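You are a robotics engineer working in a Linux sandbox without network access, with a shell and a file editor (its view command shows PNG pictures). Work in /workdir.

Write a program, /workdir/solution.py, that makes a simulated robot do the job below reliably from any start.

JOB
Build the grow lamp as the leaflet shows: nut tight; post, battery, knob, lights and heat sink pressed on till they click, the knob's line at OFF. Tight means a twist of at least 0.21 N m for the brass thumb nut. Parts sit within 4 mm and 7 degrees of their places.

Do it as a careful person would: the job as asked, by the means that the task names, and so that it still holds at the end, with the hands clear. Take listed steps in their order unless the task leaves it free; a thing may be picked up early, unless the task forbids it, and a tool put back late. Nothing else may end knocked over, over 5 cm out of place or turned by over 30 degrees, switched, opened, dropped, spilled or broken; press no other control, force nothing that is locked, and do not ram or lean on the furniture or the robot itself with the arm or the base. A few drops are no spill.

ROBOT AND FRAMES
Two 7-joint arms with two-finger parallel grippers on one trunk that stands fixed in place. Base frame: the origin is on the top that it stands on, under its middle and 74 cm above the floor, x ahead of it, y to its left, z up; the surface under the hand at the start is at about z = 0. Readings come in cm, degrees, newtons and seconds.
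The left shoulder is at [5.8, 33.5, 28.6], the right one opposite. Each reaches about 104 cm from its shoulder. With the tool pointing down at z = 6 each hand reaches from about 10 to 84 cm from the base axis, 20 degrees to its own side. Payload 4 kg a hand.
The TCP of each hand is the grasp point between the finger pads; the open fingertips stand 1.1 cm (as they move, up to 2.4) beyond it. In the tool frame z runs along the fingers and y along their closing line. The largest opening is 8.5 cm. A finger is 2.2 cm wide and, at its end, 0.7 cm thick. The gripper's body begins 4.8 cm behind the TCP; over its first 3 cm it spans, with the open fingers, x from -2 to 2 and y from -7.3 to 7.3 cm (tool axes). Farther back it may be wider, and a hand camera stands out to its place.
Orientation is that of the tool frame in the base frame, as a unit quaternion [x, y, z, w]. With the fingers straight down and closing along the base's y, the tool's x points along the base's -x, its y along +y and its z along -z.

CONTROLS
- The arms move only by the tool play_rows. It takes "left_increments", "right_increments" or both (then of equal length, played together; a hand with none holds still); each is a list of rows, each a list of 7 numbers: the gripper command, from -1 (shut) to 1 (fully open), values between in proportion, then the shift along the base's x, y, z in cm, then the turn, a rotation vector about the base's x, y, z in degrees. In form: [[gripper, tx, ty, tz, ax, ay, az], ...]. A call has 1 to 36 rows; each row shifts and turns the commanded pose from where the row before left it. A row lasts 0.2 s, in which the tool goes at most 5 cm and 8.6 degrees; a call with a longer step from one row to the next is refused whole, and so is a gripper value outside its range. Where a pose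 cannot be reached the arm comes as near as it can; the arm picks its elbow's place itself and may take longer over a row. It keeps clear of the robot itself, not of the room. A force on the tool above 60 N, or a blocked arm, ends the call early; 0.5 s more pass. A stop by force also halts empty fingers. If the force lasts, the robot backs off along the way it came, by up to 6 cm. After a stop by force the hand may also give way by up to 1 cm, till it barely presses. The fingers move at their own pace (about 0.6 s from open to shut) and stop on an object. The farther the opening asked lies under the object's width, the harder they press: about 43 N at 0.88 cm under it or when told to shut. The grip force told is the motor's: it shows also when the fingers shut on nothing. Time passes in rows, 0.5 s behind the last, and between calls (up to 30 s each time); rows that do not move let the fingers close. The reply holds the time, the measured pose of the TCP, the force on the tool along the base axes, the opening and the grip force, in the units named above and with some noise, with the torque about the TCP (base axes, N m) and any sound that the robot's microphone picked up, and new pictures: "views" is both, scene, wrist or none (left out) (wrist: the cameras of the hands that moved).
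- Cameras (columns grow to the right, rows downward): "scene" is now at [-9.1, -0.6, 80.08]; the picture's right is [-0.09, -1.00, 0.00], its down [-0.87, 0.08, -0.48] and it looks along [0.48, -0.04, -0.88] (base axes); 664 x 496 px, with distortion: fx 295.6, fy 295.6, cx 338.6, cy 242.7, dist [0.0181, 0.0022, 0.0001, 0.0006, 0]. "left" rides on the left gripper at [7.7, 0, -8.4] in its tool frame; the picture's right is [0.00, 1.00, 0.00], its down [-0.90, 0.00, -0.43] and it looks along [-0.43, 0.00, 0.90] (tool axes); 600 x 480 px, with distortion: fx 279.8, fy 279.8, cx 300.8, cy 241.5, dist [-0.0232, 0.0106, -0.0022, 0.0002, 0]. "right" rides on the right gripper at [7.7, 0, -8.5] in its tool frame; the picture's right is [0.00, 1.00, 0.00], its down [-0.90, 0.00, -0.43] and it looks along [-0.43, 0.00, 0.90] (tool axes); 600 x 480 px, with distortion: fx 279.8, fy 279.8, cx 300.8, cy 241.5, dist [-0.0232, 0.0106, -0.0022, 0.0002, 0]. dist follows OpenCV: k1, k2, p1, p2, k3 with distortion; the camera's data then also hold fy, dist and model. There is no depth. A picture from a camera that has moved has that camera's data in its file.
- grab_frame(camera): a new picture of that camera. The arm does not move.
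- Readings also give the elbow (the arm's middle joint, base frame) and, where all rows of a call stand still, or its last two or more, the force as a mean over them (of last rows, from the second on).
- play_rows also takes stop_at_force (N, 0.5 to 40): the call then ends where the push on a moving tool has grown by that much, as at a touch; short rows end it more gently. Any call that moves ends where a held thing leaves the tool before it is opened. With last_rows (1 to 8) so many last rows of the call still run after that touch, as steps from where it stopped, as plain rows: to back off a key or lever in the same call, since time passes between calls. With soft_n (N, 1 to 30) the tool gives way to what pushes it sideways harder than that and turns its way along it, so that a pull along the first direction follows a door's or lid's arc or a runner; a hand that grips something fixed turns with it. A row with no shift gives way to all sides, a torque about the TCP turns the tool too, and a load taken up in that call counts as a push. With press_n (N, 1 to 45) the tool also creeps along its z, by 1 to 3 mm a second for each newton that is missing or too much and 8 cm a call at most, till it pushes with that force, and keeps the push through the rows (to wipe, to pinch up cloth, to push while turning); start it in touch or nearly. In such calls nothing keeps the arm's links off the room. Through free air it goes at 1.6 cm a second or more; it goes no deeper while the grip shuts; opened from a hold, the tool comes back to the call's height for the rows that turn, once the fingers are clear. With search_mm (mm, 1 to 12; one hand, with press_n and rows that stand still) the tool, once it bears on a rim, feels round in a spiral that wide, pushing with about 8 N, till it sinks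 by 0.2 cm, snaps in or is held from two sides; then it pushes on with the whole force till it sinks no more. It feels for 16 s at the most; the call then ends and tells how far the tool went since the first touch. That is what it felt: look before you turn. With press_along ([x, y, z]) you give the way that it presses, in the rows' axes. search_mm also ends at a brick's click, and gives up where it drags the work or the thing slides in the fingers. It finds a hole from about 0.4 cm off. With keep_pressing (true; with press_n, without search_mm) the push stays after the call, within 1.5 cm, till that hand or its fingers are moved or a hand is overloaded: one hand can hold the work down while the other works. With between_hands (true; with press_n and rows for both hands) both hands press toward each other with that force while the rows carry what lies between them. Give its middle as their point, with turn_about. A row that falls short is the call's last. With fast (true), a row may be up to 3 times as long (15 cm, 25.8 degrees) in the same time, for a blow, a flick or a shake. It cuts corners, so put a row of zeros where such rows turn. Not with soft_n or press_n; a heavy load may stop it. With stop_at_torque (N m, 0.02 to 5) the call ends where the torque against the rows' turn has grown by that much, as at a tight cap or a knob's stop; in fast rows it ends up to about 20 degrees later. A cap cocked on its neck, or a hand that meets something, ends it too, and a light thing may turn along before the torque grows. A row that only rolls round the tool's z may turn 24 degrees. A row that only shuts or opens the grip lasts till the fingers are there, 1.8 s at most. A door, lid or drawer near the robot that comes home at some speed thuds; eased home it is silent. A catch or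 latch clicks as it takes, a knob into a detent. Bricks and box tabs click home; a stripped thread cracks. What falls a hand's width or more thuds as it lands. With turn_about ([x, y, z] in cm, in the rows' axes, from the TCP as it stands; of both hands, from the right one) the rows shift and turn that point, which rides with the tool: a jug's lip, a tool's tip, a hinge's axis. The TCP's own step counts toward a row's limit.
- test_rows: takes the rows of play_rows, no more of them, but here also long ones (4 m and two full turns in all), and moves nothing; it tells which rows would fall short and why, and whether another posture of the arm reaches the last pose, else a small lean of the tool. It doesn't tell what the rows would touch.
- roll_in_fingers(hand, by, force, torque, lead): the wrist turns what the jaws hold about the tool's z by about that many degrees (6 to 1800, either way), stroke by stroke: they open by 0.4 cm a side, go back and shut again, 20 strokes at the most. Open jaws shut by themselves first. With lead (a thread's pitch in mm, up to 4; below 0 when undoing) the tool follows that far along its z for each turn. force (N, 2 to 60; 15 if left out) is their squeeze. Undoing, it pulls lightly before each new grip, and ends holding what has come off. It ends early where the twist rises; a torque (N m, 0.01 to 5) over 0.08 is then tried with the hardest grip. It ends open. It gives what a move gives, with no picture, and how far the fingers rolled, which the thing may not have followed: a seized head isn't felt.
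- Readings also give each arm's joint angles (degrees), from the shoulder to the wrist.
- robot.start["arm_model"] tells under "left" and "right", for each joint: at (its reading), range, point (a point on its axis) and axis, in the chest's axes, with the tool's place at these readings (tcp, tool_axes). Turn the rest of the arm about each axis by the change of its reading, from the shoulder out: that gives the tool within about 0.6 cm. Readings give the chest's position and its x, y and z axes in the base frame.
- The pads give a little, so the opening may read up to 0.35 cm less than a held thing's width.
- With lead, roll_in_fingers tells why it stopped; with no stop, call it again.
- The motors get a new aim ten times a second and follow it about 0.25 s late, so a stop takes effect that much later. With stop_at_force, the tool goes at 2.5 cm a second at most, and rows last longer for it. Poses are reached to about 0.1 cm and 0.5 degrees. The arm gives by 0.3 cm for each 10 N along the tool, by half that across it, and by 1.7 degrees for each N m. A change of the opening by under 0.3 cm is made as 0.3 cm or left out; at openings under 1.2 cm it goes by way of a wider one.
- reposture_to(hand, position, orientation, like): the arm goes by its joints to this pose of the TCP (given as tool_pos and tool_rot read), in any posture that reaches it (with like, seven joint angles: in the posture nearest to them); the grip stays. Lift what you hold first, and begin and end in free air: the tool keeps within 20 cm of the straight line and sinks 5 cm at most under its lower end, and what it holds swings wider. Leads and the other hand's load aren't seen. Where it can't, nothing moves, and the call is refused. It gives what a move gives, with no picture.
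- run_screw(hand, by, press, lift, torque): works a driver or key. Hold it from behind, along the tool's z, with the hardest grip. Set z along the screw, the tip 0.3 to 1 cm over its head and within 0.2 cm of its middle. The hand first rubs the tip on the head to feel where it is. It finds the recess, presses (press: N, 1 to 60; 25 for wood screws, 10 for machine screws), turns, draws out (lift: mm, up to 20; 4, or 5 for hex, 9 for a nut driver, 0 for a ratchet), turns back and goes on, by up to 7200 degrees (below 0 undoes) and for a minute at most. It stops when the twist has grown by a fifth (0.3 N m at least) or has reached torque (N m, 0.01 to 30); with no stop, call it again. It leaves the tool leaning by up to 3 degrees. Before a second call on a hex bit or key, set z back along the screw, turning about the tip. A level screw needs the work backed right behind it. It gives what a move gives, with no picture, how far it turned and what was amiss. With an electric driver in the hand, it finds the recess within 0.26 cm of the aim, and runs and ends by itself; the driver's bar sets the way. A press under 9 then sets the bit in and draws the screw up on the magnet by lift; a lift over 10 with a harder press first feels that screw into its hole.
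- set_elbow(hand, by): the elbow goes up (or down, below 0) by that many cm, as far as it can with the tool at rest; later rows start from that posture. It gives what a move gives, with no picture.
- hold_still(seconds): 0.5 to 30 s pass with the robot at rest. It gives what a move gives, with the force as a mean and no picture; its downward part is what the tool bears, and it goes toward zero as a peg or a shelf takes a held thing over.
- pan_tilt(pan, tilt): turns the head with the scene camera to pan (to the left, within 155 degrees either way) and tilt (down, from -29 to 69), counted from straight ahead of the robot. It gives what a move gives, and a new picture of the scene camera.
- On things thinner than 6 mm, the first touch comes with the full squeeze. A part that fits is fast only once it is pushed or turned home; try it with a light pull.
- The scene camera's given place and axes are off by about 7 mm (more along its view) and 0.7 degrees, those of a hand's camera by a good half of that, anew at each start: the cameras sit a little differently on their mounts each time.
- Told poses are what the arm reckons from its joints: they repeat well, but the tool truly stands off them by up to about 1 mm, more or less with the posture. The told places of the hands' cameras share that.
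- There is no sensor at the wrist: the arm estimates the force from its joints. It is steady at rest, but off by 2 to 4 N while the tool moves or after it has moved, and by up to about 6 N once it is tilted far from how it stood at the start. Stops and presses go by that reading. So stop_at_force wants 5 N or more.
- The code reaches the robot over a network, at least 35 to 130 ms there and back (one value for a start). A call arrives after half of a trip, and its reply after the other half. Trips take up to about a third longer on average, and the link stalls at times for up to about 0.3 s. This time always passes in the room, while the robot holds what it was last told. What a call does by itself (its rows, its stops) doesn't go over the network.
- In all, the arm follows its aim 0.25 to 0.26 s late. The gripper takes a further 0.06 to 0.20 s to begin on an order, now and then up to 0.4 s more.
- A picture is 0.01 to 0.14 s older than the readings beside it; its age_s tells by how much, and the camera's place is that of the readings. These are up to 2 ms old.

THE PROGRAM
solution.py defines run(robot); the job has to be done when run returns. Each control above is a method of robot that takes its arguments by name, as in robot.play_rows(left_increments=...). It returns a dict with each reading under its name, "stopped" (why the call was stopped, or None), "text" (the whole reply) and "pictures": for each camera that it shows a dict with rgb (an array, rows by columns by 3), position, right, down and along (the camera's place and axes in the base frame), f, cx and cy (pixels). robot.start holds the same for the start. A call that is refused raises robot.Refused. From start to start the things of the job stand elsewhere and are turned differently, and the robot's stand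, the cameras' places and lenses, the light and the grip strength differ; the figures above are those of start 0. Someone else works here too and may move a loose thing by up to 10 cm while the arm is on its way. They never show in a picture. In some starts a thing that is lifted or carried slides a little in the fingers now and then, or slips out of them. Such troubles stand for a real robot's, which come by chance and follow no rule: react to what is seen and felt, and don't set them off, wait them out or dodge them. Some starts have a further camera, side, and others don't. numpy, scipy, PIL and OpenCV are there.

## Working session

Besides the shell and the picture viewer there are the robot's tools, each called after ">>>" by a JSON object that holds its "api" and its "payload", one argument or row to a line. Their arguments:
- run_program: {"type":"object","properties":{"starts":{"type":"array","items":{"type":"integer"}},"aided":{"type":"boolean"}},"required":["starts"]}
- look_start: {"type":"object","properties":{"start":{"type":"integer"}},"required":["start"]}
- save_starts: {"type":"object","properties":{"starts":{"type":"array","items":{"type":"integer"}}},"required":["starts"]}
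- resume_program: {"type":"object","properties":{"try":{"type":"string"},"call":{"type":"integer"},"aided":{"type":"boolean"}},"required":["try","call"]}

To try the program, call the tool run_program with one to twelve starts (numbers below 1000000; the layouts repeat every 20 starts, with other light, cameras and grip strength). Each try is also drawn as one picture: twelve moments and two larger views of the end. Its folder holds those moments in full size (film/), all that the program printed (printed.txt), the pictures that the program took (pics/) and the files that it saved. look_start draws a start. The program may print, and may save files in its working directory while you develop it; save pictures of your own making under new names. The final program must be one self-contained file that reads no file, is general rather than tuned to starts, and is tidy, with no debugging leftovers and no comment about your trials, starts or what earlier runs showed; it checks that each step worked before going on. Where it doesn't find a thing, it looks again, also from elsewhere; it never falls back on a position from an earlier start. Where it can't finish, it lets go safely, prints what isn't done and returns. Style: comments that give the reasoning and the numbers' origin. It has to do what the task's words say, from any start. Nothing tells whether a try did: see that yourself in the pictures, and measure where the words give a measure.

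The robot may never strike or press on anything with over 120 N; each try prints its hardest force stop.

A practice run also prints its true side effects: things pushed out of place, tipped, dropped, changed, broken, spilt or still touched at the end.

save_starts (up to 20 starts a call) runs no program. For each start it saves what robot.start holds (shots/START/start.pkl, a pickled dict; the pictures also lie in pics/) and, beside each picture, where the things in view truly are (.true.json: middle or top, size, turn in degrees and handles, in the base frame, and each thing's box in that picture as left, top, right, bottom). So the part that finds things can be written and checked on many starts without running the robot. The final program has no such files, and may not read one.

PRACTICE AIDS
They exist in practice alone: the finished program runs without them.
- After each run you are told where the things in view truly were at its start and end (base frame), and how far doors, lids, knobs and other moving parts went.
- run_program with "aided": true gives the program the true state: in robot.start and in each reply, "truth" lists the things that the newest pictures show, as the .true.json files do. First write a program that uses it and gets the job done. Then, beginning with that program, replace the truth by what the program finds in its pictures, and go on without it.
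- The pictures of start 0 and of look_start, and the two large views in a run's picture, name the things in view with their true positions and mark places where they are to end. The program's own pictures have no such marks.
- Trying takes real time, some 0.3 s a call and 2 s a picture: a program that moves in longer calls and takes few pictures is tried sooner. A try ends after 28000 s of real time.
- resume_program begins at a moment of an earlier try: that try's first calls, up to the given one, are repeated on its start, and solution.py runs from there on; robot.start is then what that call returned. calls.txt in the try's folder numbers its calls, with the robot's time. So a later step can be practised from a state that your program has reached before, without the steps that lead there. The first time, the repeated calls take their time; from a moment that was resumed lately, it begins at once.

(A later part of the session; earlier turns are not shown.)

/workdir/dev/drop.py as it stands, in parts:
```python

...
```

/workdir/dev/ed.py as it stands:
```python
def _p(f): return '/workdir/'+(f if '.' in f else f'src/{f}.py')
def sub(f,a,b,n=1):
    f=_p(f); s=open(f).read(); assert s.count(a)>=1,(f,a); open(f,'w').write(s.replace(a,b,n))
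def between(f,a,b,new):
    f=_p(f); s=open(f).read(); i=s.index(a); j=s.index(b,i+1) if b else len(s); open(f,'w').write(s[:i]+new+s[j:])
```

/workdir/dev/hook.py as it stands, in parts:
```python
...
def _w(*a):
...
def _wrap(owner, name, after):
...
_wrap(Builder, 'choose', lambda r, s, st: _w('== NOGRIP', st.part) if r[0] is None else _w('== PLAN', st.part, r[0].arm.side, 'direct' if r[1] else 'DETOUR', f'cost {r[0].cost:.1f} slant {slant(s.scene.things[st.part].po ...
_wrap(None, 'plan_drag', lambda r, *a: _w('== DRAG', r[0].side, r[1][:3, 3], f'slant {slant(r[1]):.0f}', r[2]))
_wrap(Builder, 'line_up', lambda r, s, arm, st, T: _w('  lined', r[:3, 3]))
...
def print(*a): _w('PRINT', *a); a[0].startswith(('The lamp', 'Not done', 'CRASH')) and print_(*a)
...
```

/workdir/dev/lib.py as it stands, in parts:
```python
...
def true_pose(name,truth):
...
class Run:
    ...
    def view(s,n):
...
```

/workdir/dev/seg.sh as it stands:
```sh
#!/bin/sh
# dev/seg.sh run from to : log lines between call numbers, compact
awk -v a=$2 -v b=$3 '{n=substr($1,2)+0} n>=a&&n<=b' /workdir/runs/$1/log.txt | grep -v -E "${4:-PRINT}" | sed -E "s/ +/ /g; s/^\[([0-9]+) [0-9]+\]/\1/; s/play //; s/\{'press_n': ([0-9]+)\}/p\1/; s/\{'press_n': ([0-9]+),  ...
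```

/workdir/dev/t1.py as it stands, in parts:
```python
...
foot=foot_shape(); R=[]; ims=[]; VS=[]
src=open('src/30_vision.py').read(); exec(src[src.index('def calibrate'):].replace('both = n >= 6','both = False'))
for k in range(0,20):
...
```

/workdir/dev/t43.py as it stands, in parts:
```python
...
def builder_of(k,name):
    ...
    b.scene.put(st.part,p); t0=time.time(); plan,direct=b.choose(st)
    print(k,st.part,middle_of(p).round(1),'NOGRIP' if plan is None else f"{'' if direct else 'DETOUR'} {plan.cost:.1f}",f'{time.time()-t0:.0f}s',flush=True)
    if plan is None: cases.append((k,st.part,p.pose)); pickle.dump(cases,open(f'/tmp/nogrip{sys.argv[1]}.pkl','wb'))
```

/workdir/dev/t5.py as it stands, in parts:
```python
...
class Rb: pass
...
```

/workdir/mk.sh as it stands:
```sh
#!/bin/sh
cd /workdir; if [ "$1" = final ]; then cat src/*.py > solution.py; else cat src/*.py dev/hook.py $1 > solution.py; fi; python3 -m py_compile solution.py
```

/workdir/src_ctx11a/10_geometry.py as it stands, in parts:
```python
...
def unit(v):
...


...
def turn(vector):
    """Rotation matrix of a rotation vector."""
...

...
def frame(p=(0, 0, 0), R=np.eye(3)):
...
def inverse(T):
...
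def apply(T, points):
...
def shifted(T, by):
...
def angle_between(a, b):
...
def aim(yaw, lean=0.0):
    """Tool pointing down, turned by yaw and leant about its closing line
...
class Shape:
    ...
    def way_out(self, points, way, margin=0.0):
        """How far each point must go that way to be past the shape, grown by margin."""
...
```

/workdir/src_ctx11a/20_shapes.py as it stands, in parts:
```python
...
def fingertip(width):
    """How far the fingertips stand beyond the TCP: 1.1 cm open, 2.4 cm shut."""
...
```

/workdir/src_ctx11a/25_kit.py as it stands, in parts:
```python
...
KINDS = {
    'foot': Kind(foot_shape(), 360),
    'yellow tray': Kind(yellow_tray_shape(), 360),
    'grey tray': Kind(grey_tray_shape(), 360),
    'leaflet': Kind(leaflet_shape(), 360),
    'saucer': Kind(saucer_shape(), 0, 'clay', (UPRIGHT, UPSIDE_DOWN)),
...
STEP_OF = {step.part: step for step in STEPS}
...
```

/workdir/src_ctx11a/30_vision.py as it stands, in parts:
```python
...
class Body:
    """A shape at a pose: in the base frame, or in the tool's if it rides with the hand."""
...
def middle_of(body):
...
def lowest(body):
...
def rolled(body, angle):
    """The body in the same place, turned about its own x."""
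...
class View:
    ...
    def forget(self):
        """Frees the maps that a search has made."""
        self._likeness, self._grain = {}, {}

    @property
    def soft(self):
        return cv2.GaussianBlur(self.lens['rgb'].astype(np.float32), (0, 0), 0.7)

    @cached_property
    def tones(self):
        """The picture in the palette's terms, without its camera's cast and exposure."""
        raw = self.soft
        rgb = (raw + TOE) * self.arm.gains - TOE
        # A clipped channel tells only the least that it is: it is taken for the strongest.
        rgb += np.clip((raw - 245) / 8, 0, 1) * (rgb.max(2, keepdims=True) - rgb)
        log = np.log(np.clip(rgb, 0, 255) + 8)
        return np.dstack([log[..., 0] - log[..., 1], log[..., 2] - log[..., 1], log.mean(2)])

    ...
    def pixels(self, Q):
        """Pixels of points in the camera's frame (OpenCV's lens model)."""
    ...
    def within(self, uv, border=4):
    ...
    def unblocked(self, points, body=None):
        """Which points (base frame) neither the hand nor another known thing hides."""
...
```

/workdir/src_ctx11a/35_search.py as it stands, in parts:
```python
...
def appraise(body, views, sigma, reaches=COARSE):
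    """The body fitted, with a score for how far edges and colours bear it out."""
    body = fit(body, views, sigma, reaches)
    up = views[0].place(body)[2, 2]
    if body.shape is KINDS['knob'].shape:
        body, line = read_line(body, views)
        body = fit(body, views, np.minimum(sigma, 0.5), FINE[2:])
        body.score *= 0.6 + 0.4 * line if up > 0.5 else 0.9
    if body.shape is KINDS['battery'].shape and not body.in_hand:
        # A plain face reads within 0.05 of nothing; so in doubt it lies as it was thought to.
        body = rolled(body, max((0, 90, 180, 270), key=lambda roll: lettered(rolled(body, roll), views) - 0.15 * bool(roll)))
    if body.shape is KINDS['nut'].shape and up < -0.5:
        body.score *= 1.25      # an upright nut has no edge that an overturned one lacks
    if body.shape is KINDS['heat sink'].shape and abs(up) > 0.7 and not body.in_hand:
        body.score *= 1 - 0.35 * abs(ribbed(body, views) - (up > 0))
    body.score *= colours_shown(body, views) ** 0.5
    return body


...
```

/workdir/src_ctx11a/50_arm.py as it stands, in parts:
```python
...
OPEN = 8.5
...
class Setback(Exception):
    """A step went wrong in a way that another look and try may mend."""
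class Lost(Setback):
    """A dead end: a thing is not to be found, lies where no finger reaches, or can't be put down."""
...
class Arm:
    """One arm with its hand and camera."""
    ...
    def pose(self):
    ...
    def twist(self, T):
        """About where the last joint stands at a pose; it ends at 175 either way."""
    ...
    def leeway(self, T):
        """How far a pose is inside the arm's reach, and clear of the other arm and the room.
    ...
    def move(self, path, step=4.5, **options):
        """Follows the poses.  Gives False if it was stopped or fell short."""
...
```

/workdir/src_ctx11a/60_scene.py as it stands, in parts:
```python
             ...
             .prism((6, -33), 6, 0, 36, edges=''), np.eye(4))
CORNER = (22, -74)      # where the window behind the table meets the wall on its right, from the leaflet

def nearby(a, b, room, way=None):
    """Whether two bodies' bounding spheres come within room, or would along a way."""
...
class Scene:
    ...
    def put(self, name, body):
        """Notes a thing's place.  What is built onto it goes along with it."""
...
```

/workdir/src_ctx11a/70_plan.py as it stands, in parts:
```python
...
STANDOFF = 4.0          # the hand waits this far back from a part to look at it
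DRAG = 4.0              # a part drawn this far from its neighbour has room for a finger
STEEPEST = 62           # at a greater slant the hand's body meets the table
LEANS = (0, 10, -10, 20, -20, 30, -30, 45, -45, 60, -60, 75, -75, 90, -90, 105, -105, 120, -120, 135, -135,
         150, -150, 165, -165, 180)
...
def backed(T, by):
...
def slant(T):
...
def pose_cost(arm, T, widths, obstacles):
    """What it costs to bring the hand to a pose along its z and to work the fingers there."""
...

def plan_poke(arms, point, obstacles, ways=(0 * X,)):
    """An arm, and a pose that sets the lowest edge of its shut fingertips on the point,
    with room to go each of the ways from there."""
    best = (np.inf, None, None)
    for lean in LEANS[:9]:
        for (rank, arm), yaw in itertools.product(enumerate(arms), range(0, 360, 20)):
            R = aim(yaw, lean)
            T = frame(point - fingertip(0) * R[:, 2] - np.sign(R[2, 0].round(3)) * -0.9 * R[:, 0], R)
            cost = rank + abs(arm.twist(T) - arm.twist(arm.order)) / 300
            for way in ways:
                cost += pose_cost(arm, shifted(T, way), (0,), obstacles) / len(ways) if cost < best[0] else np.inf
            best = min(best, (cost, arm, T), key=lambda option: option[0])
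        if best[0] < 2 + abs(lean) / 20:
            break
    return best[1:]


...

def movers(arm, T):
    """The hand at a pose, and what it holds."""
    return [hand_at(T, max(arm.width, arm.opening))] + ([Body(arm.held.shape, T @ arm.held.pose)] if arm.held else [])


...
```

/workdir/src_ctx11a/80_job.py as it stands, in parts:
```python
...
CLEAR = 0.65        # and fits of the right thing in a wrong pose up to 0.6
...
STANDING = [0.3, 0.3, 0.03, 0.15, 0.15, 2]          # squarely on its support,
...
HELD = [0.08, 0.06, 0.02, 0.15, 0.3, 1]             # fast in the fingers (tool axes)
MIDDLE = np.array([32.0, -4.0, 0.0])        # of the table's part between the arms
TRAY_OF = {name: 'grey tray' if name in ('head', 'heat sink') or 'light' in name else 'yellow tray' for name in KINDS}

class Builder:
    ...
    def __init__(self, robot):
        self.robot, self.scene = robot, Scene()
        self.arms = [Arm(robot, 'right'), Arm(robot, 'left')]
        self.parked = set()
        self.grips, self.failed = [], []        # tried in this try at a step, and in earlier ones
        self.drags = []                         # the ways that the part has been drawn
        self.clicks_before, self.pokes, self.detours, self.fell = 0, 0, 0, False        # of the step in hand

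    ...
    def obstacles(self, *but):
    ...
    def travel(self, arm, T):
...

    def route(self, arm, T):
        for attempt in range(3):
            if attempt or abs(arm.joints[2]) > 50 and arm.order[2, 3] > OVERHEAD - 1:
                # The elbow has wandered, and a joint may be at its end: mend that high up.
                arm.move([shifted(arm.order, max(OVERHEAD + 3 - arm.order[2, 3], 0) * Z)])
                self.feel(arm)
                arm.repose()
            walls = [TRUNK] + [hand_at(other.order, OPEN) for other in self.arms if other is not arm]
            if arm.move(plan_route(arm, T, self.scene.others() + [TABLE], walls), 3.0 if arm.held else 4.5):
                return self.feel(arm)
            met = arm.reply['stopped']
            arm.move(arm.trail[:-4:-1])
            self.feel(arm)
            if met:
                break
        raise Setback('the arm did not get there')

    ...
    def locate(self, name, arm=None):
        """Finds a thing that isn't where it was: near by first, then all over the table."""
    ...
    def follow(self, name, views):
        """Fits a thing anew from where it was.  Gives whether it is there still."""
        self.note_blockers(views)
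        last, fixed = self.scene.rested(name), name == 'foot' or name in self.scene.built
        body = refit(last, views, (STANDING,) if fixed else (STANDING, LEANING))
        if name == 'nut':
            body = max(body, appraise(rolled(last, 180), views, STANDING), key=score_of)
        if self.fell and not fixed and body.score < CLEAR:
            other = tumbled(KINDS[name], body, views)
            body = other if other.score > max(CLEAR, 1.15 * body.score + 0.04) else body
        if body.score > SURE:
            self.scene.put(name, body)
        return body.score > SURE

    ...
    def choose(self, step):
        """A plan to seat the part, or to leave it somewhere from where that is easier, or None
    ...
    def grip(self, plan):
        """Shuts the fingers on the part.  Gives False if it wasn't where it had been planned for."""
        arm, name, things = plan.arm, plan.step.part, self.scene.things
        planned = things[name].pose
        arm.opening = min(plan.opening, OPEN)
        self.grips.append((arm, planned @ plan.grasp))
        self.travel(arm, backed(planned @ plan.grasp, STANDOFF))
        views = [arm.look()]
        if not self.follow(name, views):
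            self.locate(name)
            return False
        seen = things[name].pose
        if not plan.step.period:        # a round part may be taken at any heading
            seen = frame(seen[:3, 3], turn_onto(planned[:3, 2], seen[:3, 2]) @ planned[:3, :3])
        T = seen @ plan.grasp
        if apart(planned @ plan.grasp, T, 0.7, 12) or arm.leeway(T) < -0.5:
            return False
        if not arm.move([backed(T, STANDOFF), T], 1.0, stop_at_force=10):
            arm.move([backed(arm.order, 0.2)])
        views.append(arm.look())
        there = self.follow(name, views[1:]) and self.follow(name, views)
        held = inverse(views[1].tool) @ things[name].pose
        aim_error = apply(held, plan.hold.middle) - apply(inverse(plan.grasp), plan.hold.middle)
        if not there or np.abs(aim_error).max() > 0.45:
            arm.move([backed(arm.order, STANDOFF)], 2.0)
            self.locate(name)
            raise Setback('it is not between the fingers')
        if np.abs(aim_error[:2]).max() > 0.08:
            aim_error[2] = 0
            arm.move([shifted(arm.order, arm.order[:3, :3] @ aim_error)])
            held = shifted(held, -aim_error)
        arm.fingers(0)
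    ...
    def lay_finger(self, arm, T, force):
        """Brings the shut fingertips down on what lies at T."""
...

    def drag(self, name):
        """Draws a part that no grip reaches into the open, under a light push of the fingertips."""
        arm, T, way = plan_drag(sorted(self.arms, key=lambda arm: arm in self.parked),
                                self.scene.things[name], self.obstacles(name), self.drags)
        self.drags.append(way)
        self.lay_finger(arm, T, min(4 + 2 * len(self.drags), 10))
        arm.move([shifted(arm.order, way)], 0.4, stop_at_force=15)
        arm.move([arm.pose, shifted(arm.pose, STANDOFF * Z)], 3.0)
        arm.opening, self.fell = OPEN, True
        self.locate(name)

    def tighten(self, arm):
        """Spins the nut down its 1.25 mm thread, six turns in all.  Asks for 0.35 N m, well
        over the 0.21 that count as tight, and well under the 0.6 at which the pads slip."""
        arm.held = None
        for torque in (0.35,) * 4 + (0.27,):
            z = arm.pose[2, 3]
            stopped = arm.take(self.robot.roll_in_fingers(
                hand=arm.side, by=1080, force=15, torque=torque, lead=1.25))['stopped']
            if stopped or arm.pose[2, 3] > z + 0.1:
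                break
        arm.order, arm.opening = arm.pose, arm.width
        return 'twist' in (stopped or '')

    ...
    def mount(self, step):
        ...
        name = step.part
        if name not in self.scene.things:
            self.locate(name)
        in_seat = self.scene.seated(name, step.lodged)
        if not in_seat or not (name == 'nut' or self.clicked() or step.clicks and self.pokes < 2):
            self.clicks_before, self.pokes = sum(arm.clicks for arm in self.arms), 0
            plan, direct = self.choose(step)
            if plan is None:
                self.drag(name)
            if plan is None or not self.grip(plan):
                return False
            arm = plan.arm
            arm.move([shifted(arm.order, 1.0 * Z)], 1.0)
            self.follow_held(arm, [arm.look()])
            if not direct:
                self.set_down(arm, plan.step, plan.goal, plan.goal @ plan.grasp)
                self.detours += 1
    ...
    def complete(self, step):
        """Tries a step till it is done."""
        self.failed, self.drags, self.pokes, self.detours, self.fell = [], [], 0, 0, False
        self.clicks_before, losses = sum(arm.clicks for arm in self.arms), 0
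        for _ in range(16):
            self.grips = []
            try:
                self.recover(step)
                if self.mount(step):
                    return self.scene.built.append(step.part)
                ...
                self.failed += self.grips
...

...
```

```bash
cd /workdir/dev; cat > e1.py <<'EOF'
from ed import *
between('70_plan','def plan_poke(','def movers(','''def plan_poke(arms, point, obstacles, way=0 * X, beside=()):
    """An arm, and a pose that sets the lowest edge of its shut fingertips on the point, with
    room to go the way from there.  What they come down beside is no obstacle after that."""
    best = (np.inf, None, None)
    stages = [(0, obstacles + list(beside))] + [(0.5, obstacles), (1, obstacles)] * bool(way.any())
    for lean in LEANS[:9]:
        for (rank, arm), yaw in itertools.product(enumerate(arms), range(0, 360, 20)):
            R = aim(yaw, lean)
            T = frame(point - fingertip(0) * R[:, 2] - np.sign(R[2, 0].round(3)) * -0.9 * R[:, 0], R)
            cost = rank + abs(arm.twist(T) - arm.twist(arm.order)) / 300
            for share, about in stages:
                cost += pose_cost(arm, shifted(T, share * way), (0,), about) / len(stages) if cost < best[0] else np.inf
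            best = min(best, (cost, arm, T), key=lambda option: option[0])
        if best[0] < 2 + abs(lean) / 20:
            break
    return best[1:]


def plan_shift(arms, part, obstacles, tried):
    """How shut fingertips may best bring a part into the open, by a way unlike those that were tried:
    an arm, its pose, the way, and whether they push.  They do where there is room behind the
    part; else they draw it by its top, on which they may slip."""
    middle, floor = middle_of(part), lowest(part)
    top = middle + part.shape.way_out(part.shape.middle[None], part.pose[2, :3]) * Z
    about = np.vstack([apply(other.pose, other.shape.skin) for other in obstacles if nearby(part, other, 8)])
    about = about[(about[:, 2] > floor + 0.3) & (np.linalg.norm(about - top, axis=1) < part.shape.radius + 8)]

    def gaps(way):
        return np.array([part.shape.gaps(apply(inverse(part.pose), about - share * way)).min(0)
                         for share in (0.25, 0.5, 0.75, 1)])

    def repeats(way):
        return sum(angle_between(way, other) < 40 for other in tried)

    def hindrance(way):
        return (1 + np.exp(-gaps(way)).sum()) * 3 ** repeats(way) + abs(top[0] + way[0] - MIDDLE[0]) / 5

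    ways = sorted((turn(yaw * Z) @ (SHIFT * X) for yaw in range(0, 360, 20)), key=hindrance)
    for way in ways:
        if gaps(way).min(initial=0) > -0.2 and repeats(way) < 2:
            behind = ((middle - apply(part.pose, part.shape.corners)) @ unit(way)).max() + 1.3
            point = np.r_[middle[:2], floor + 0.3] - behind * unit(way)
            arm, T = plan_poke(arms, point, obstacles, 1.1 * way, [part])
            if arm:
                return arm, T, 1.1 * way, True
    for way in ways:
        arm, T = plan_poke(arms, top + 0.1 * way, obstacles, way)
        if arm:
            return arm, T, way, False
    raise Lost('no finger reaches it')


''')
sub('70_plan','DRAG = 4.0              # a part drawn this far from its neighbour has room for a finger','SHIFT = 4.0             # a part moved this far from its neighbour has room for a finger')
sub('80_job',"MIDDLE = np.array([32.0, -4.0, 0.0])        # of the table's part between the arms\n",'')
sub('60_scene',"CORNER = (22, -74) ","MIDDLE = np.array([32.0, -4.0, 0.0])        # of the table's part between the arms\nCORNER = (22, -74) ")
between('80_job','    def drag(self, name):','    def tighten(self','''    def shift(self, name):
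        """Moves a part that no grip reaches into the open, with the shut fingertips."""
        arm, T, way, pushing = plan_shift(sorted(self.arms, key=lambda arm: arm in self.parked),
                                          self.scene.things[name], self.obstacles(name), self.shifts)
        self.shifts.append(way)
        if pushing:
            arm.opening = 0
            self.travel(arm, backed(T, STANDOFF))
            arm.move([T], 1.0, stop_at_force=7)
        else:
            self.lay_finger(arm, T, min(4 + 2 * len(self.shifts), 10))
        arm.move([shifted(arm.order, way)], 0.4, stop_at_force=15)
        arm.move([arm.pose, backed(arm.pose, STANDOFF)], 3.0)
        arm.opening, self.fell = OPEN, True
        self.locate(name)

''')
sub('80_job','self.drags = []                         # the ways that the part has been drawn','self.shifts = []                        # the ways that the part has been pushed or drawn')
sub('80_job','self.drag(name)','self.shift(name)')
sub('80_job','self.failed, self.drags,','self.failed, self.shifts,')
sub('dev/hook.py',"_wrap(None, 'plan_drag', lambda r, *a: _w('== DRAG', r[0].side, r[1][:3, 3], f'slant {slant(r[1]):.0f}', r[2]))","_wrap(None, 'plan_shift', lambda r, *a: _w('== PUSH again' if r[3] else '== DRAG again', r[0].side, r[1][:3, 3], f'slant {slant(r[1]):.0f}', r[2]))")
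EOF
python e1.py; grep -n -i "drag" ../src/*.py; python -c "
import pickle;print(pickle.load(open('resume.pkl','rb')))"
cat > t44.py <<'EOF'
from t43 import *
for f in ('/tmp/nogrip1.pkl','/tmp/nogrip2.pkl'):
  if os.path.exists(f):
    for k,name,T in pickle.load(open(f,'rb')):
        b=builder_of(k,name); p=Body(KINDS[name].shape,T); b.scene.put(name,p); t0=time.time()
        arm,P,way,push=plan_shift(b.arms,p,b.obstacles(name),[])
        b.scene.put(name,Body(p.shape,shifted(T,way))); plan,direct=b.choose(STEP_OF[name])
        print(k,name,middle_of(p),b.scene.things['post'].pose[:3,3],arm.side,P[:3,3],round(slant(P)),way,push,plan and round(plan.cost,1),f'{time.time()-t0:.0f}s')
EOF
python t44.py; sed -n 1,200p ../runs/039_start76/calls.txt | sed -n 76,82p | cut -c1-150
```

```text
[('032_start40', 380, 'heat sink'), ('032_start42', 181, 'spacer'), ('032_start43', 184, 'spacer'), ('032_start46', 253, 'red light'), ('032_start51', 162, 'head'), ('032_start53', 257, 'nut'), ('032_start45', 312, 'white light'), ('032_start41', 375, 'heat sink')]
18 battery [26.6 24.6  1.8] [30.5 22.9  0.4] left [29.83 28.21  3.05] 45 [-3.37 -2.83  0.  ] True 2.2 1s
1 battery [27.87 23.    1.8 ] [32.  21.5  0.4] left [31.11 26.62  3.05] 45 [-3.37 -2.83  0.  ] True 1.9 1s
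76 240.5 s play_rows
77 241.2 s play_rows
78 274.8 s play_rows
79 276.3 s play_rows
80 278.3 s play_rows
81 280.2 s play_rows
82 283.0 s play_rows
```

```bash
cd /workdir/dev; cat > e1.py <<'EOF'
from ed import *
sub('80_job','''        arm.move([arm.pose, backed(arm.pose, STANDOFF)], 3.0)
        arm.opening, self.fell''','''        clear = shifted(arm.pose, -0.1 * way)
        arm.move([arm.pose, clear, backed(clear, STANDOFF)], 2.0)
        arm.opening, self.fell''')
import pickle
L=pickle.load(open('resume.pkl','rb')); L.append(('039_start76',77,'battery')); pickle.dump(L,open('resume.pkl','wb'))
EOF
python e1.py; cd ..; ./mk.sh dev/resume.py; cat mk.sh
```

```text
#!/bin/sh
cd /workdir; if [ "$1" = final ]; then cat src/*.py > solution.py; else cat src/*.py dev/hook.py $1 > solution.py; fi; python3 -m py_compile solution.py
```

>>> {"api": "resume_program", "payload": {
  "try": "039_start76",
  "call": 77,
  "aided": true
}}

```text
start 76: the program ran to its end; ended at 444 s after 53 calls; force stops 0; side effects: none; picture: runs/040_start76/film.png
truly, at the start (base frame, cm): lamp foot middle [28.1, -10.5, 2.3], turned -21.0 degrees; clay saucer middle [37.0, 26.5, 1.4], turned -90.0 degrees; white lamp head middle [37.5, -35.9, 1.4], turned -90.0 degrees; black spacer middle [22.0, 28.0, 0.8], turned -90.0 degrees; green battery middle [22.0, 15.0, 1.8], turned -90.0 degrees; timer knob middle [28.2, 27.5, 1.3], turned -90.0 degrees; square lamp post middle [32.0, 16.5, 8.7], turned -90.0 degrees; brass thumb nut middle [22.0, 22.0, 1.1], turned -90.0 degrees; red plug-in light middle [21.5, -29.5, 1.5], turned -90.0 degrees; blue plug-in light middle [21.5, -36.0, 1.5], turned -90.0 degrees; white plug-in light middle [23.9, -43.6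, 1.5], turned -95.0 degrees; black heat sink middle [29.2, -36.0, 1.6], turned -90.0 degrees; grow lamp leaflet middle [55.5, -7.0, 13.3], turned -90.0 degrees; yellow lamp tray middle [30.0, 22.0, 1.7], turned -90.0 degrees; grey lamp tray middle [30.0, -36.0, 0.7], turned -90.0 degrees
truly, at the end (base frame, cm): lamp foot middle [28.1, -10.4, 2.3], turned -21.0 degrees; clay saucer middle [30.3, -9.1, 2.2], turned -37.0 degrees; white lamp head middle [37.5, -35.9, 1.4], turned -90.0 degrees; black spacer middle [21.8, 28.5, 0.8], turned -90.0 degrees; green battery middle [19.6, -11.6, 2.6], turned 159.0 degrees; timer knob middle [28.0, 28.0, 1.3], turned -90.0 degrees; square lamp post middle [31.7, 17.0, 8.7], turned -90.0 degrees; brass thumb nut middle [21.8, 22.5, 1.1], turned -90.0 degrees; red plug-in light middle [21.5, -29.5, 1.5], turned -90.0 degrees; blue plug-in light middle [21.5, -36.0, 1.5], turned -90.0 degrees; white plug-in light middle [23.9, -43.6, 1.5], turned -95.0 degrees; black heat sink middle [29.2, -36.0, 1.6], turned -90.0 degrees; grey lamp tray middle [30.0, -36.0, 0.7], turned -90.0 degrees; blue towel middle [21.9, 47.0, 2.0], its own corners [[20.0, 47.3, 0.1], [13.5, 42.8, 1.2], [30.0, 41.6, 1.5], [36.3, 43.4, 0.1]], 21% lying open; grow lamp leaflet middle [55.5, -7.0, 13.3], turned -90.0 degrees; yellow lamp tray middle [29.8, 22.5, 1.7], turned -90.0 degrees
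The lamp: step done
```

>>> {"api": "resume_program", "payload": {
  "try": "032_start53",
  "call": 257,
  "aided": true
}}

```text
start 53: the program ran to its end; ended at 1309 s after 117 calls; force stops 0; side effects: none; picture: runs/041_start53/film.png
truly, at the start (base frame, cm): lamp foot middle [30.1, -8.1, 2.3], turned 169.0 degrees; clay saucer middle [37.0, 26.5, 1.4], turned -90.0 degrees; white lamp head middle [37.5, -35.9, 1.4], turned -90.0 degrees; black spacer middle [22.0, 28.0, 0.8], turned -90.0 degrees; green battery middle [22.0, 15.0, 1.8], turned -90.0 degrees; timer knob middle [28.2, 27.5, 1.3], turned -90.0 degrees; square lamp post middle [32.0, 16.5, 8.7], turned -90.0 degrees; brass thumb nut middle [22.0, 22.0, 1.1], turned -90.0 degrees; red plug-in light middle [21.5, -29.5, 1.5], turned -90.0 degrees; blue plug-in light middle [21.5, -36.0, 1.5], turned -90.0 degrees; black heat sink middle [29.2, -36.0, 1.6], turned -90.0 degrees; grow lamp leaflet middle [56.1, -12.6, 13.3], turned -90.0 degrees; yellow lamp tray middle [30.0, 22.0, 1.7], turned -90.0 degrees; grey lamp tray middle [30.0, -36.0, 0.7], turned -90.0 degrees
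truly, at the end (base frame, cm): lamp foot middle [30.1, -8.3, 2.3], turned 168.0 degrees; clay saucer middle [28.3, -9.9, 2.2], turned -73.0 degrees; white lamp head middle [30.7, -11.0, 14.7], turned 169.0 degrees; black spacer middle [38.1, -12.4, 16.1], turned -12.0 degrees; green battery middle [38.3, -5.7, 2.6], turned 168.0 degrees; timer knob middle [22.6, -2.5, 2.1], turned 167.0 degrees; square lamp post middle [37.9, -12.4, 9.5], turned 79.0 degrees; brass thumb nut middle [37.9, -12.4, 17.2], turned 172.0 degrees; red plug-in light middle [21.5, -29.5, 1.5], turned -90.0 degrees; blue plug-in light middle [21.5, -36.0, 1.5], turned -90.0 degrees; white plug-in light middle [19.0, -45.8, 1.5], turned -95.0 degrees; black heat sink middle [29.2, -36.0, 1.6], turned -90.0 degrees; grow lamp leaflet middle [56.1, -12.6, 13.3], turned -90.0 degrees; blue towel middle [21.9, 47.0, 2.0], its own corners [[20.0, 47.3, 0.1], [13.5, 42.8, 1.2], [30.0, 41.6, 1.5], [36.3, 43.4, 0.1]], 21% lying open; grey lamp tray middle [30.0, -36.0, 0.7], turned -90.0 degrees; yellow lamp tray middle [30.0, 22.0, 1.7], turned -90.0 degrees
The lamp: step done
```

```bash
cd /workdir; sh dev/seg.sh 040_start76 0 36 "PRINT|held|foot" 170; echo; sh dev/seg.sh 041_start53 0 95 "PRINT|held|foot" 170
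```

```text
0 RESUME 039_start76 77 battery 0.054494897427832936
6 search battery 3 [27.5 15.67 1.72] y94.6 t0.0 s0.82 | [27.85 17.15 2.89] y-154.8 t90.0 s0.27 T[27.5 15.6 1.8] y-85 t0
12 search battery 3 [27.46 15.65 1.64] y94.9 t0.1 s0.84 | [27.16 16.52 2.81] y-152.9 t90.0 s0.19 T[27.5 15.6 1.8] y-85 t0
12 == NOGRIP battery
12 == PUSH again left [30.38 11.98 3.05] slant 45 [-3.37 2.83 0.]
21 repo l {} [20.69 7.59 26.97] F [1.0 -1.9 -1.2] w 8.53
25 search battery 3 [24.69 16.85 1.7] y76.2 t0.0 s0.85 | [24.36 15.82 2.94] y-19.3 t89.8 s0.25 T[24.7 16.8 1.8] y-104 t0
31 search battery 3 [24.74 16.82 1.68] y75.7 t0.1 s0.87 | [24.51 15.75 2.86] y139.1 t89.7 s0.20 T[24.7 16.8 1.8] y-104 t0
31 again battery T[24.7 16.8 1.8] y-104 t0 cpu 95 mb 231
31 == PLAN battery right direct cost 2.4 slant 10 open 6.8
35 battery 1 ok [24.7 16.77 1.79] y76.3 t0.2 s0.72 T[24.7 16.8 1.8] y-104 t0

0 RESUME 032_start53 257 nut 0.061231056256181006
6 search nut 3 [38.05 -9.02 1.93] y1.2 t0.0 s0.65 | [37.97 -9.11 1.92] y-0.3 t180.0 s0.57 T[37.8 -9.2 2.3] y8 t34
12 search nut 3 [38.03 -9.04 1.89] y-0.8 t0.0 s0.69 | [37.99 -9.08 1.98] y-0.5 t180.0 s0.58 T[37.8 -9.2 2.3] y8 t34
12 == PLAN nut right DETOUR cost 5.9 slant 30 open 4.8
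14 nut 1 ok [37.6 -8.76 2.43] y-34.5 t148.5 s0.79 T[37.8 -9.2 2.3] y8 t34
14 again nut T[37.8 -9.2 2.3] y8 t34 cpu 36 mb 227
14 == PLAN nut left DETOUR cost 5.7 slant 29 open 4.8
17 nut 1 ok [37.65 -7.9 2.34] y-34.3 t145.0 s0.87 T[37.8 -9.2 2.3] y8 t34
17 again nut T[37.8 -9.2 2.3] y8 t34 cpu 43 mb 227
17 == NOGRIP nut
17 == DRAG again left [38.14 -7.1 5.54] slant 45 [3.06 -2.57 0.]
20 l {'press_n': 7.8} [38.14 -7.1 5.24] F [-1.3 -1.5 5.4] w 0.0
21 l {'press_n': 7.8} [38.14 -7.18 5.18] F [-1.5 -2.3 7.1] w 0.0
29 search nut 3 [37.53 -9.17 1.87] y-0.0 t0.0 s0.74 | [37.52 -9.16 2.05] y-0.2 t180.0 s0.58 T[37.5 -9.2 1.9] y6 t0
31 repo l {} [37.03 -8.52 27.02] F [-0.7 -0.7 -0.1] w 8.52
37 search nut 3 [37.56 -9.15 1.9] y0.2 t0.0 s0.80 | [37.54 -9.13 2.06] y-0.3 t180.0 s0.66 T[37.5 -9.2 1.9] y6 t0
37 again nut T[37.5 -9.2 1.9] y6 t0 cpu 113 mb 228
37 == PLAN nut right DETOUR cost 6.2 slant 30 open 4.8
40 nut 1 ok [37.6 -9.37 2.52] y-37.0 t159.3 s0.68 T[37.5 -9.2 1.9] y6 t0
40 again nut T[37.5 -9.2 1.9] y6 t0 cpu 126 mb 228
40 == PLAN nut left DETOUR cost 7.1 slant 24 open 4.8
43 nut 1 ok [37.55 -8.94 2.17] y-39.1 t1.8 s0.75 T[37.5 -9.2 1.9] y6 t0
43 again nut T[37.5 -9.2 1.9] y6 t0 cpu 135 mb 228
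43 == PLAN nut right DETOUR cost 6.0 slant 32 open 4.8
46 nut 1 ok [37.63 -8.63 1.9] y-39.1 t180.0 s0.70 T[37.5 -9.2 1.9] y6 t0
46 again nut T[37.5 -9.2 1.9] y6 t0 cpu 148 mb 228
46 == NOGRIP nut
46 == DRAG again right [37.44 -7.7 4.95] slant 45 [-3.76 -1.37 0.]
49 r {'press_n': 9.4} [37.42 -7.67 5.07] F [-4.6 -0.9 8.5] w 0.0
57 search nut 3 [37.36 -9.15 1.92] y-0.1 t0.0 s0.85 | [37.36 -9.16 2.12] y-0.2 t180.0 s0.68 T[37.3 -9.1 1.9] y18 t0
63 search nut 3 [37.37 -9.14 1.9] y0.2 t0.0 s0.87 | [37.36 -9.15 2.1] y-0.1 t180.0 s0.75 T[37.3 -9.1 1.9] y18 t0
63 again nut T[37.3 -9.1 1.9] y18 t0 cpu 198 mb 228
63 == PLAN nut right DETOUR cost 6.4 slant 30 open 4.8
65 nut 1 ok [37.36 -9.21 1.9] y0.2 t0.0 s0.53 T[37.3 -9.1 1.9] y18 t0
67 nut 1 ok [37.86 -9.4 2.27] y-0.8 t157.3 s1.06 T[37.3 -9.1 1.9] y18 t0
67 nut 2 ok [37.36 -9.35 2.41] y-0.9 t157.8 s0.62 T[37.3 -9.1 1.9] y18 t0
72 r {} the right wrist leant on something up to 64 N | hardest press of base trunk or arm so far: 62 N |  the arm was blocked (hand on something outside) [36.39 -30.15 3
72 MOVE ENDED [37.34 -29.59 0.88] [36.39 -30.15 36.76] [97.4 90.8 69.1 127.5 44.9 62.5 -141.2]
73 r {} the right wrist leant on something up to 7 N | hardest press of base trunk or arm so far: 62 N [37.34 -29.66 42.38] F [-3.3 -4.2 2.6] w 2.88
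73 !! SETBACK in route the arm did not get there
74 r {} hardest press of base trunk or arm so far: 62 N [37.34 -29.65 42.37] F [-3.2 -4.2 2.6] w 2.88
75 repo r {} hardest press of base trunk or arm so far: 62 N [37.34 -29.67 42.3] F [-3.8 -2.4 1.4] w 2.88
76 r {} hardest press of base trunk or arm so far: 62 N [40.05 -41.4 7.0] F [-0.4 0.5 -0.5] w 2.88
77 r {} hardest press of base trunk or arm so far: 62 N [37.97 -41.6 5.35] F [0.2 1.8 -2.8] w 2.88
78 r {} hardest press of base trunk or arm so far: 62 N [37.97 -41.6 5.34] F [0.2 1.7 -2.7] w 2.88
79 r {} hardest press of base trunk or arm so far: 62 N [37.98 -41.48 3.73] F [-1.8 0.9 -1.4] w 2.88
80 r {'press_n': 6.0} hardest press of base trunk or arm so far: 62 N [37.99 -41.45 3.49] F [-0.6 1.9 4.0] w 2.88
81 r {} hardest press of base trunk or arm so far: 62 N [37.98 -41.45 3.48] F [0.1 1.8 -1.3] w 4.52
82 r {} hardest press of base trunk or arm so far: 62 N [37.96 -44.65 5.88] F [-2.5 2.9 -0.6] w 4.52
82 == PLAN nut left DETOUR cost 7.6 slant 45 open 4.8
83 r {} hardest press of base trunk or arm so far: 62 N [38.04 -57.08 27.04] F [-1.0 -0.5 -0.6] w 4.52
84 l {} hardest press of base trunk or arm so far: 62 N [47.16 -21.02 25.75] F [-0.3 -1.1 0.4] w 4.84
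85 l {} hardest press of base trunk or arm so far: 62 N [39.06 -36.11 5.91] F [-0.4 -1.4 0.8] w 4.84
86 l {} hardest press of base trunk or arm so far: 62 N [38.96 -36.09 5.76] F [-0.3 -1.9 0.5] w 4.84
86 nut 1 ok [38.02 -39.83 1.37] y-179.5 t177.2 s0.76 T[38.1 -39.7 1.1] y-164 t0
87 l {} hardest press of base trunk or arm so far: 62 N [38.21 -38.79 3.24] F [-0.5 -0.3 1.3] w 4.84
88 l {} hardest press of base trunk or arm so far: 62 N [38.22 -38.77 3.27] F [-0.4 -0.7 1.4] w 4.84
88 nut 1 ok [38.05 -39.51 1.21] y-179.5 t0.1 s0.84 T[38.1 -39.7 1.1] y-164 t0
88 nut 2 ok [38.09 -39.42 1.23] y-179.3 t0.0 s0.67 T[38.1 -39.7 1.1] y-164 t0
89 l {} hardest press of base trunk or arm so far: 62 N [38.9 -36.04 6.16] F [-2.0 -2.8 0.2] w 4.84
90 l {} hardest press of base trunk or arm so far: 62 N [35.16 -32.54 23.99] F [-0.2 0.4 0.6] w 4.84
91 l {} hardest press of base trunk or arm so far: 62 N [35.16 -32.54 23.99] F [-0.2 0.5 0.6] w 4.84
91 search nut 1 [38.05 -39.63 1.09] y0.0 t0.0 s0.89 | [38.06 -39.67 1.11] y-0.0 t180.0 s0.75 T[38.1 -39.7 1.1] y-164 t0
92 l {} hardest press of base trunk or arm so far: 62 N [35.67 -34.17 9.01] F [-0.4 -1.8 2.9] w 4.84
93 l {} hardest press of base trunk or arm so far: 62 N [35.66 -34.18 9.04] F [-0.5 -1.8 2.9] w 4.84
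93 search nut 1 [38.01 -39.57 1.22] y-0.2 t0.0 s0.93 | [38.02 -39.58 1.32] y-0.3 t179.9 s0.71 T[38.1 -39.7 1.1] y-164 t0
93 !! SETBACK in grip it is not between the fingers
93 == PLAN nut right direct cost 0.9 slant 0 open 4.8
94 l {} hardest press of base trunk or arm so far: 62 N [50.05 42.69 22.95] F [0.7 -0.4 -1.3] w 4.84
95 l {} hardest press of base trunk or arm so far: 62 N [37.96 56.98 27.01] F [-0.8 -0.8 -2.1] w 4.84
```

```bash
cd /workdir/dev; cat t32.py; python t32.py 041_start53:14:nut 041_start53:17:nut 041_start53:40:nut 041_start53:46:nut 041_start53:65:nut 041_start53:67:nut
```

```text
"""t32.py RUN:n:name ... crops around the true place"""
from t7 import *
ims=[]
for a in sys.argv[1:]:
    run,n,name=a.split(':'); n=int(n); R=Run(run); t=R.truth(n)[NAMES[name]]
    for k in sorted(k for k in R.files if k<=n)[-3:]:
        v=R.view(k); Q=apply(inverse(v.camera),t['centre']); uv=v.pixels(Q); r=(KINDS[name].shape.radius+1.5)*v.lens['f']/Q[2]
        im=cv2.getRectSubPix(v.lens['rgb'][...,::-1].copy(),(int(2*r),int(2*r)),tuple(map(float,uv)))
        ims.append(cv2.resize((255*(im/255)**.7).astype(np.uint8),(330,330),interpolation=cv2.INTER_CUBIC))
cv2.imwrite('/workdir/view/a.png',np.vstack([np.hstack(ims[i:i+3]) for i in range(0,len(ims),3)]))
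```

View /workdir/view/a.png

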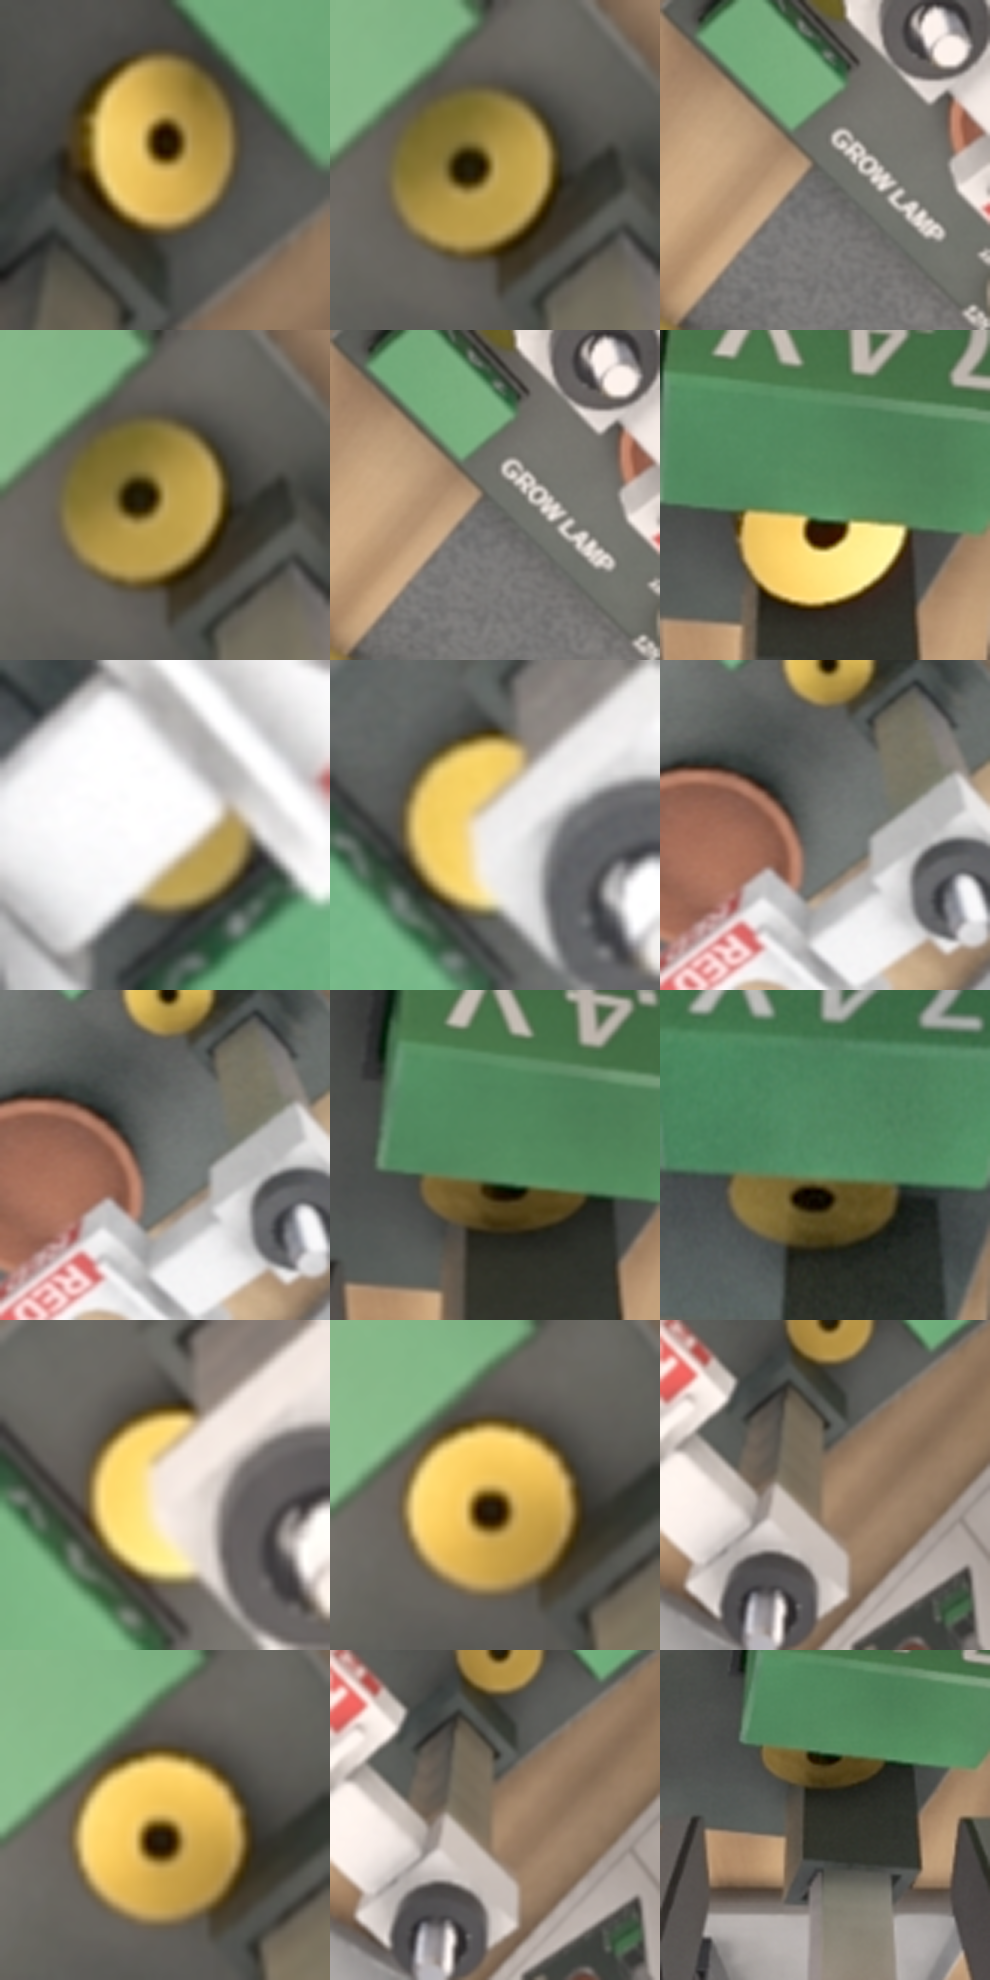

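```bash
cd /workdir/dev; cat > e1.py <<'EOF'
from ed import *
sub('80_job','''        if name == 'nut':
            body = max(body, appraise(rolled(last, 180), views, STANDING), key=score_of)
        if self.fell and not fixed and body.score < CLEAR:
''','''        # Which way up a part lies can be told only if most of it is in sight.
        plain = any(view.shows(apply(body.pose, body.shape.corners), body) for view in views)
        if plain and name == 'nut':
            body = max(body, appraise(rolled(last, 180), views, STANDING), key=score_of)
        if plain and self.fell and not fixed and body.score < CLEAR:
''')
sub('30_vision','''    @cached_property
    def open_pixels(self):''','''    def shows(self, points, body):
        """Whether the picture has most of a body's points in it, with nothing else before them."""
        return (self.within(self.pixels(apply(inverse(self.camera), points))) & self.unblocked(points, body)).mean() > 0.7

    @cached_property
    def open_pixels(self):''')
sub('35_search',"""    if body.shape is KINDS['nut'].shape and up < -0.5:""","""    if body.shape is KINDS['nut'].shape and up < -0.97:""")
sub('80_job','''        if not self.follow(name, views):
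            self.locate(name)
            return False
        seen = things[name].pose''','''        if not self.follow(name, views):
            self.locate(name)
            raise Setback('it is not in sight where it was')
        seen = things[name].pose''')
sub('80_job','''        if not there or np.abs(aim_error).max() > 0.45:''','''        if not there or np.abs(aim_error).max() > 0.45 or angle_between(held[:3, 2], plan.grasp[2, :3]) > 20:''')
sub('80_job','''    def route(self, arm, T):
''','''    def route(self, arm, T):
        if slant(T) > STEEPEST + 10 or arm.leeway(T) < -5:
            raise Setback('the arm cannot hold it that way')
''')
sub('80_job','"""Shuts the fingers on the part.  Gives False if it wasn\'t where it had been planned for."""','"""Shuts the fingers on the part.  Gives False if it lies too differently for the plan."""')
EOF
python e1.py; cat > t45.py <<'EOF'
from t43 import *
print([round(a.leeway(a.rest),1) for k in range(20) for a in builder_of(k,'saucer').arms])
# the least leeway of any pose at which a picture was taken
worst=[]
for f in sorted(glob.glob('/workdir/runs/03[189]*/log.pkl')):
    L=pickle.load(open(f,'rb')); rb=Rb(); rb.start=dict(L[0][2]); arms={s:Arm(rb,s) for s in ('left','right')}; tr={}
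    for m,k,r in L:
        tr.update({t['name']:t for t in r.get('truth') or []})
    for a in arms.values(): a.corner=true_pose('leaflet',tr)[:2,3]+CORNER
    w=[]
    for m,k,r in L[1:]:
        for s in r['pictures']:
            arms[s].reply=r; w.append((arms[s].leeway(arms[s].pose),slant(arms[s].pose)))
    w=np.array(w); worst.append((round(w[:,0].min(),1),round(w[:,1].max())))
print(*worst)
EOF
python t45.py 2>&1 | sed 's/np.float64//g'
```

```text
[(11.0), (11.0), (11.0), (11.0), (11.0), (11.0), (11.0), (11.0), (11.0), (11.0), (6.0), (11.0), (11.0), (11.0), (9.4), (11.0), (6.8), (11.0), (11.0), (11.0), (11.0), (11.0), (11.0), (11.0), (6.0), (11.0), (11.0), (11.0), (11.0), (11.0), (11.0), (11.0), (11.0), (11.0), (4.4), (11.0), (11.0), (11.0), (11.0), (11.0)]
((0.6), 46) ((1.1), 45) ((1.3), 45) ((0.9), 45) ((1.0), 10) ((2.1), 51) ((1.2), 10) ((1.1), 20) ((0.8), 45) ((1.2), 46) ((1.4), 45) ((5.0), 12) ((0.6), 47) ((1.0), 15) ((1.0), 47) ((0.3), 22) ((1.8), 47) ((0.7), 46) ((1.2), 45) ((0.8), 45) ((0.9), 21) ((0.5), 10) ((1.2), 11) ((1.9), 10) ((2.6), 11) ((0.2), 20) ((0.0), 10) ((2.0), 51) ((0.3), 21) ((3.7), 20)
```

```bash
cd /workdir; ./mk.sh dev/drop.py
```

```text
(no output)
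```

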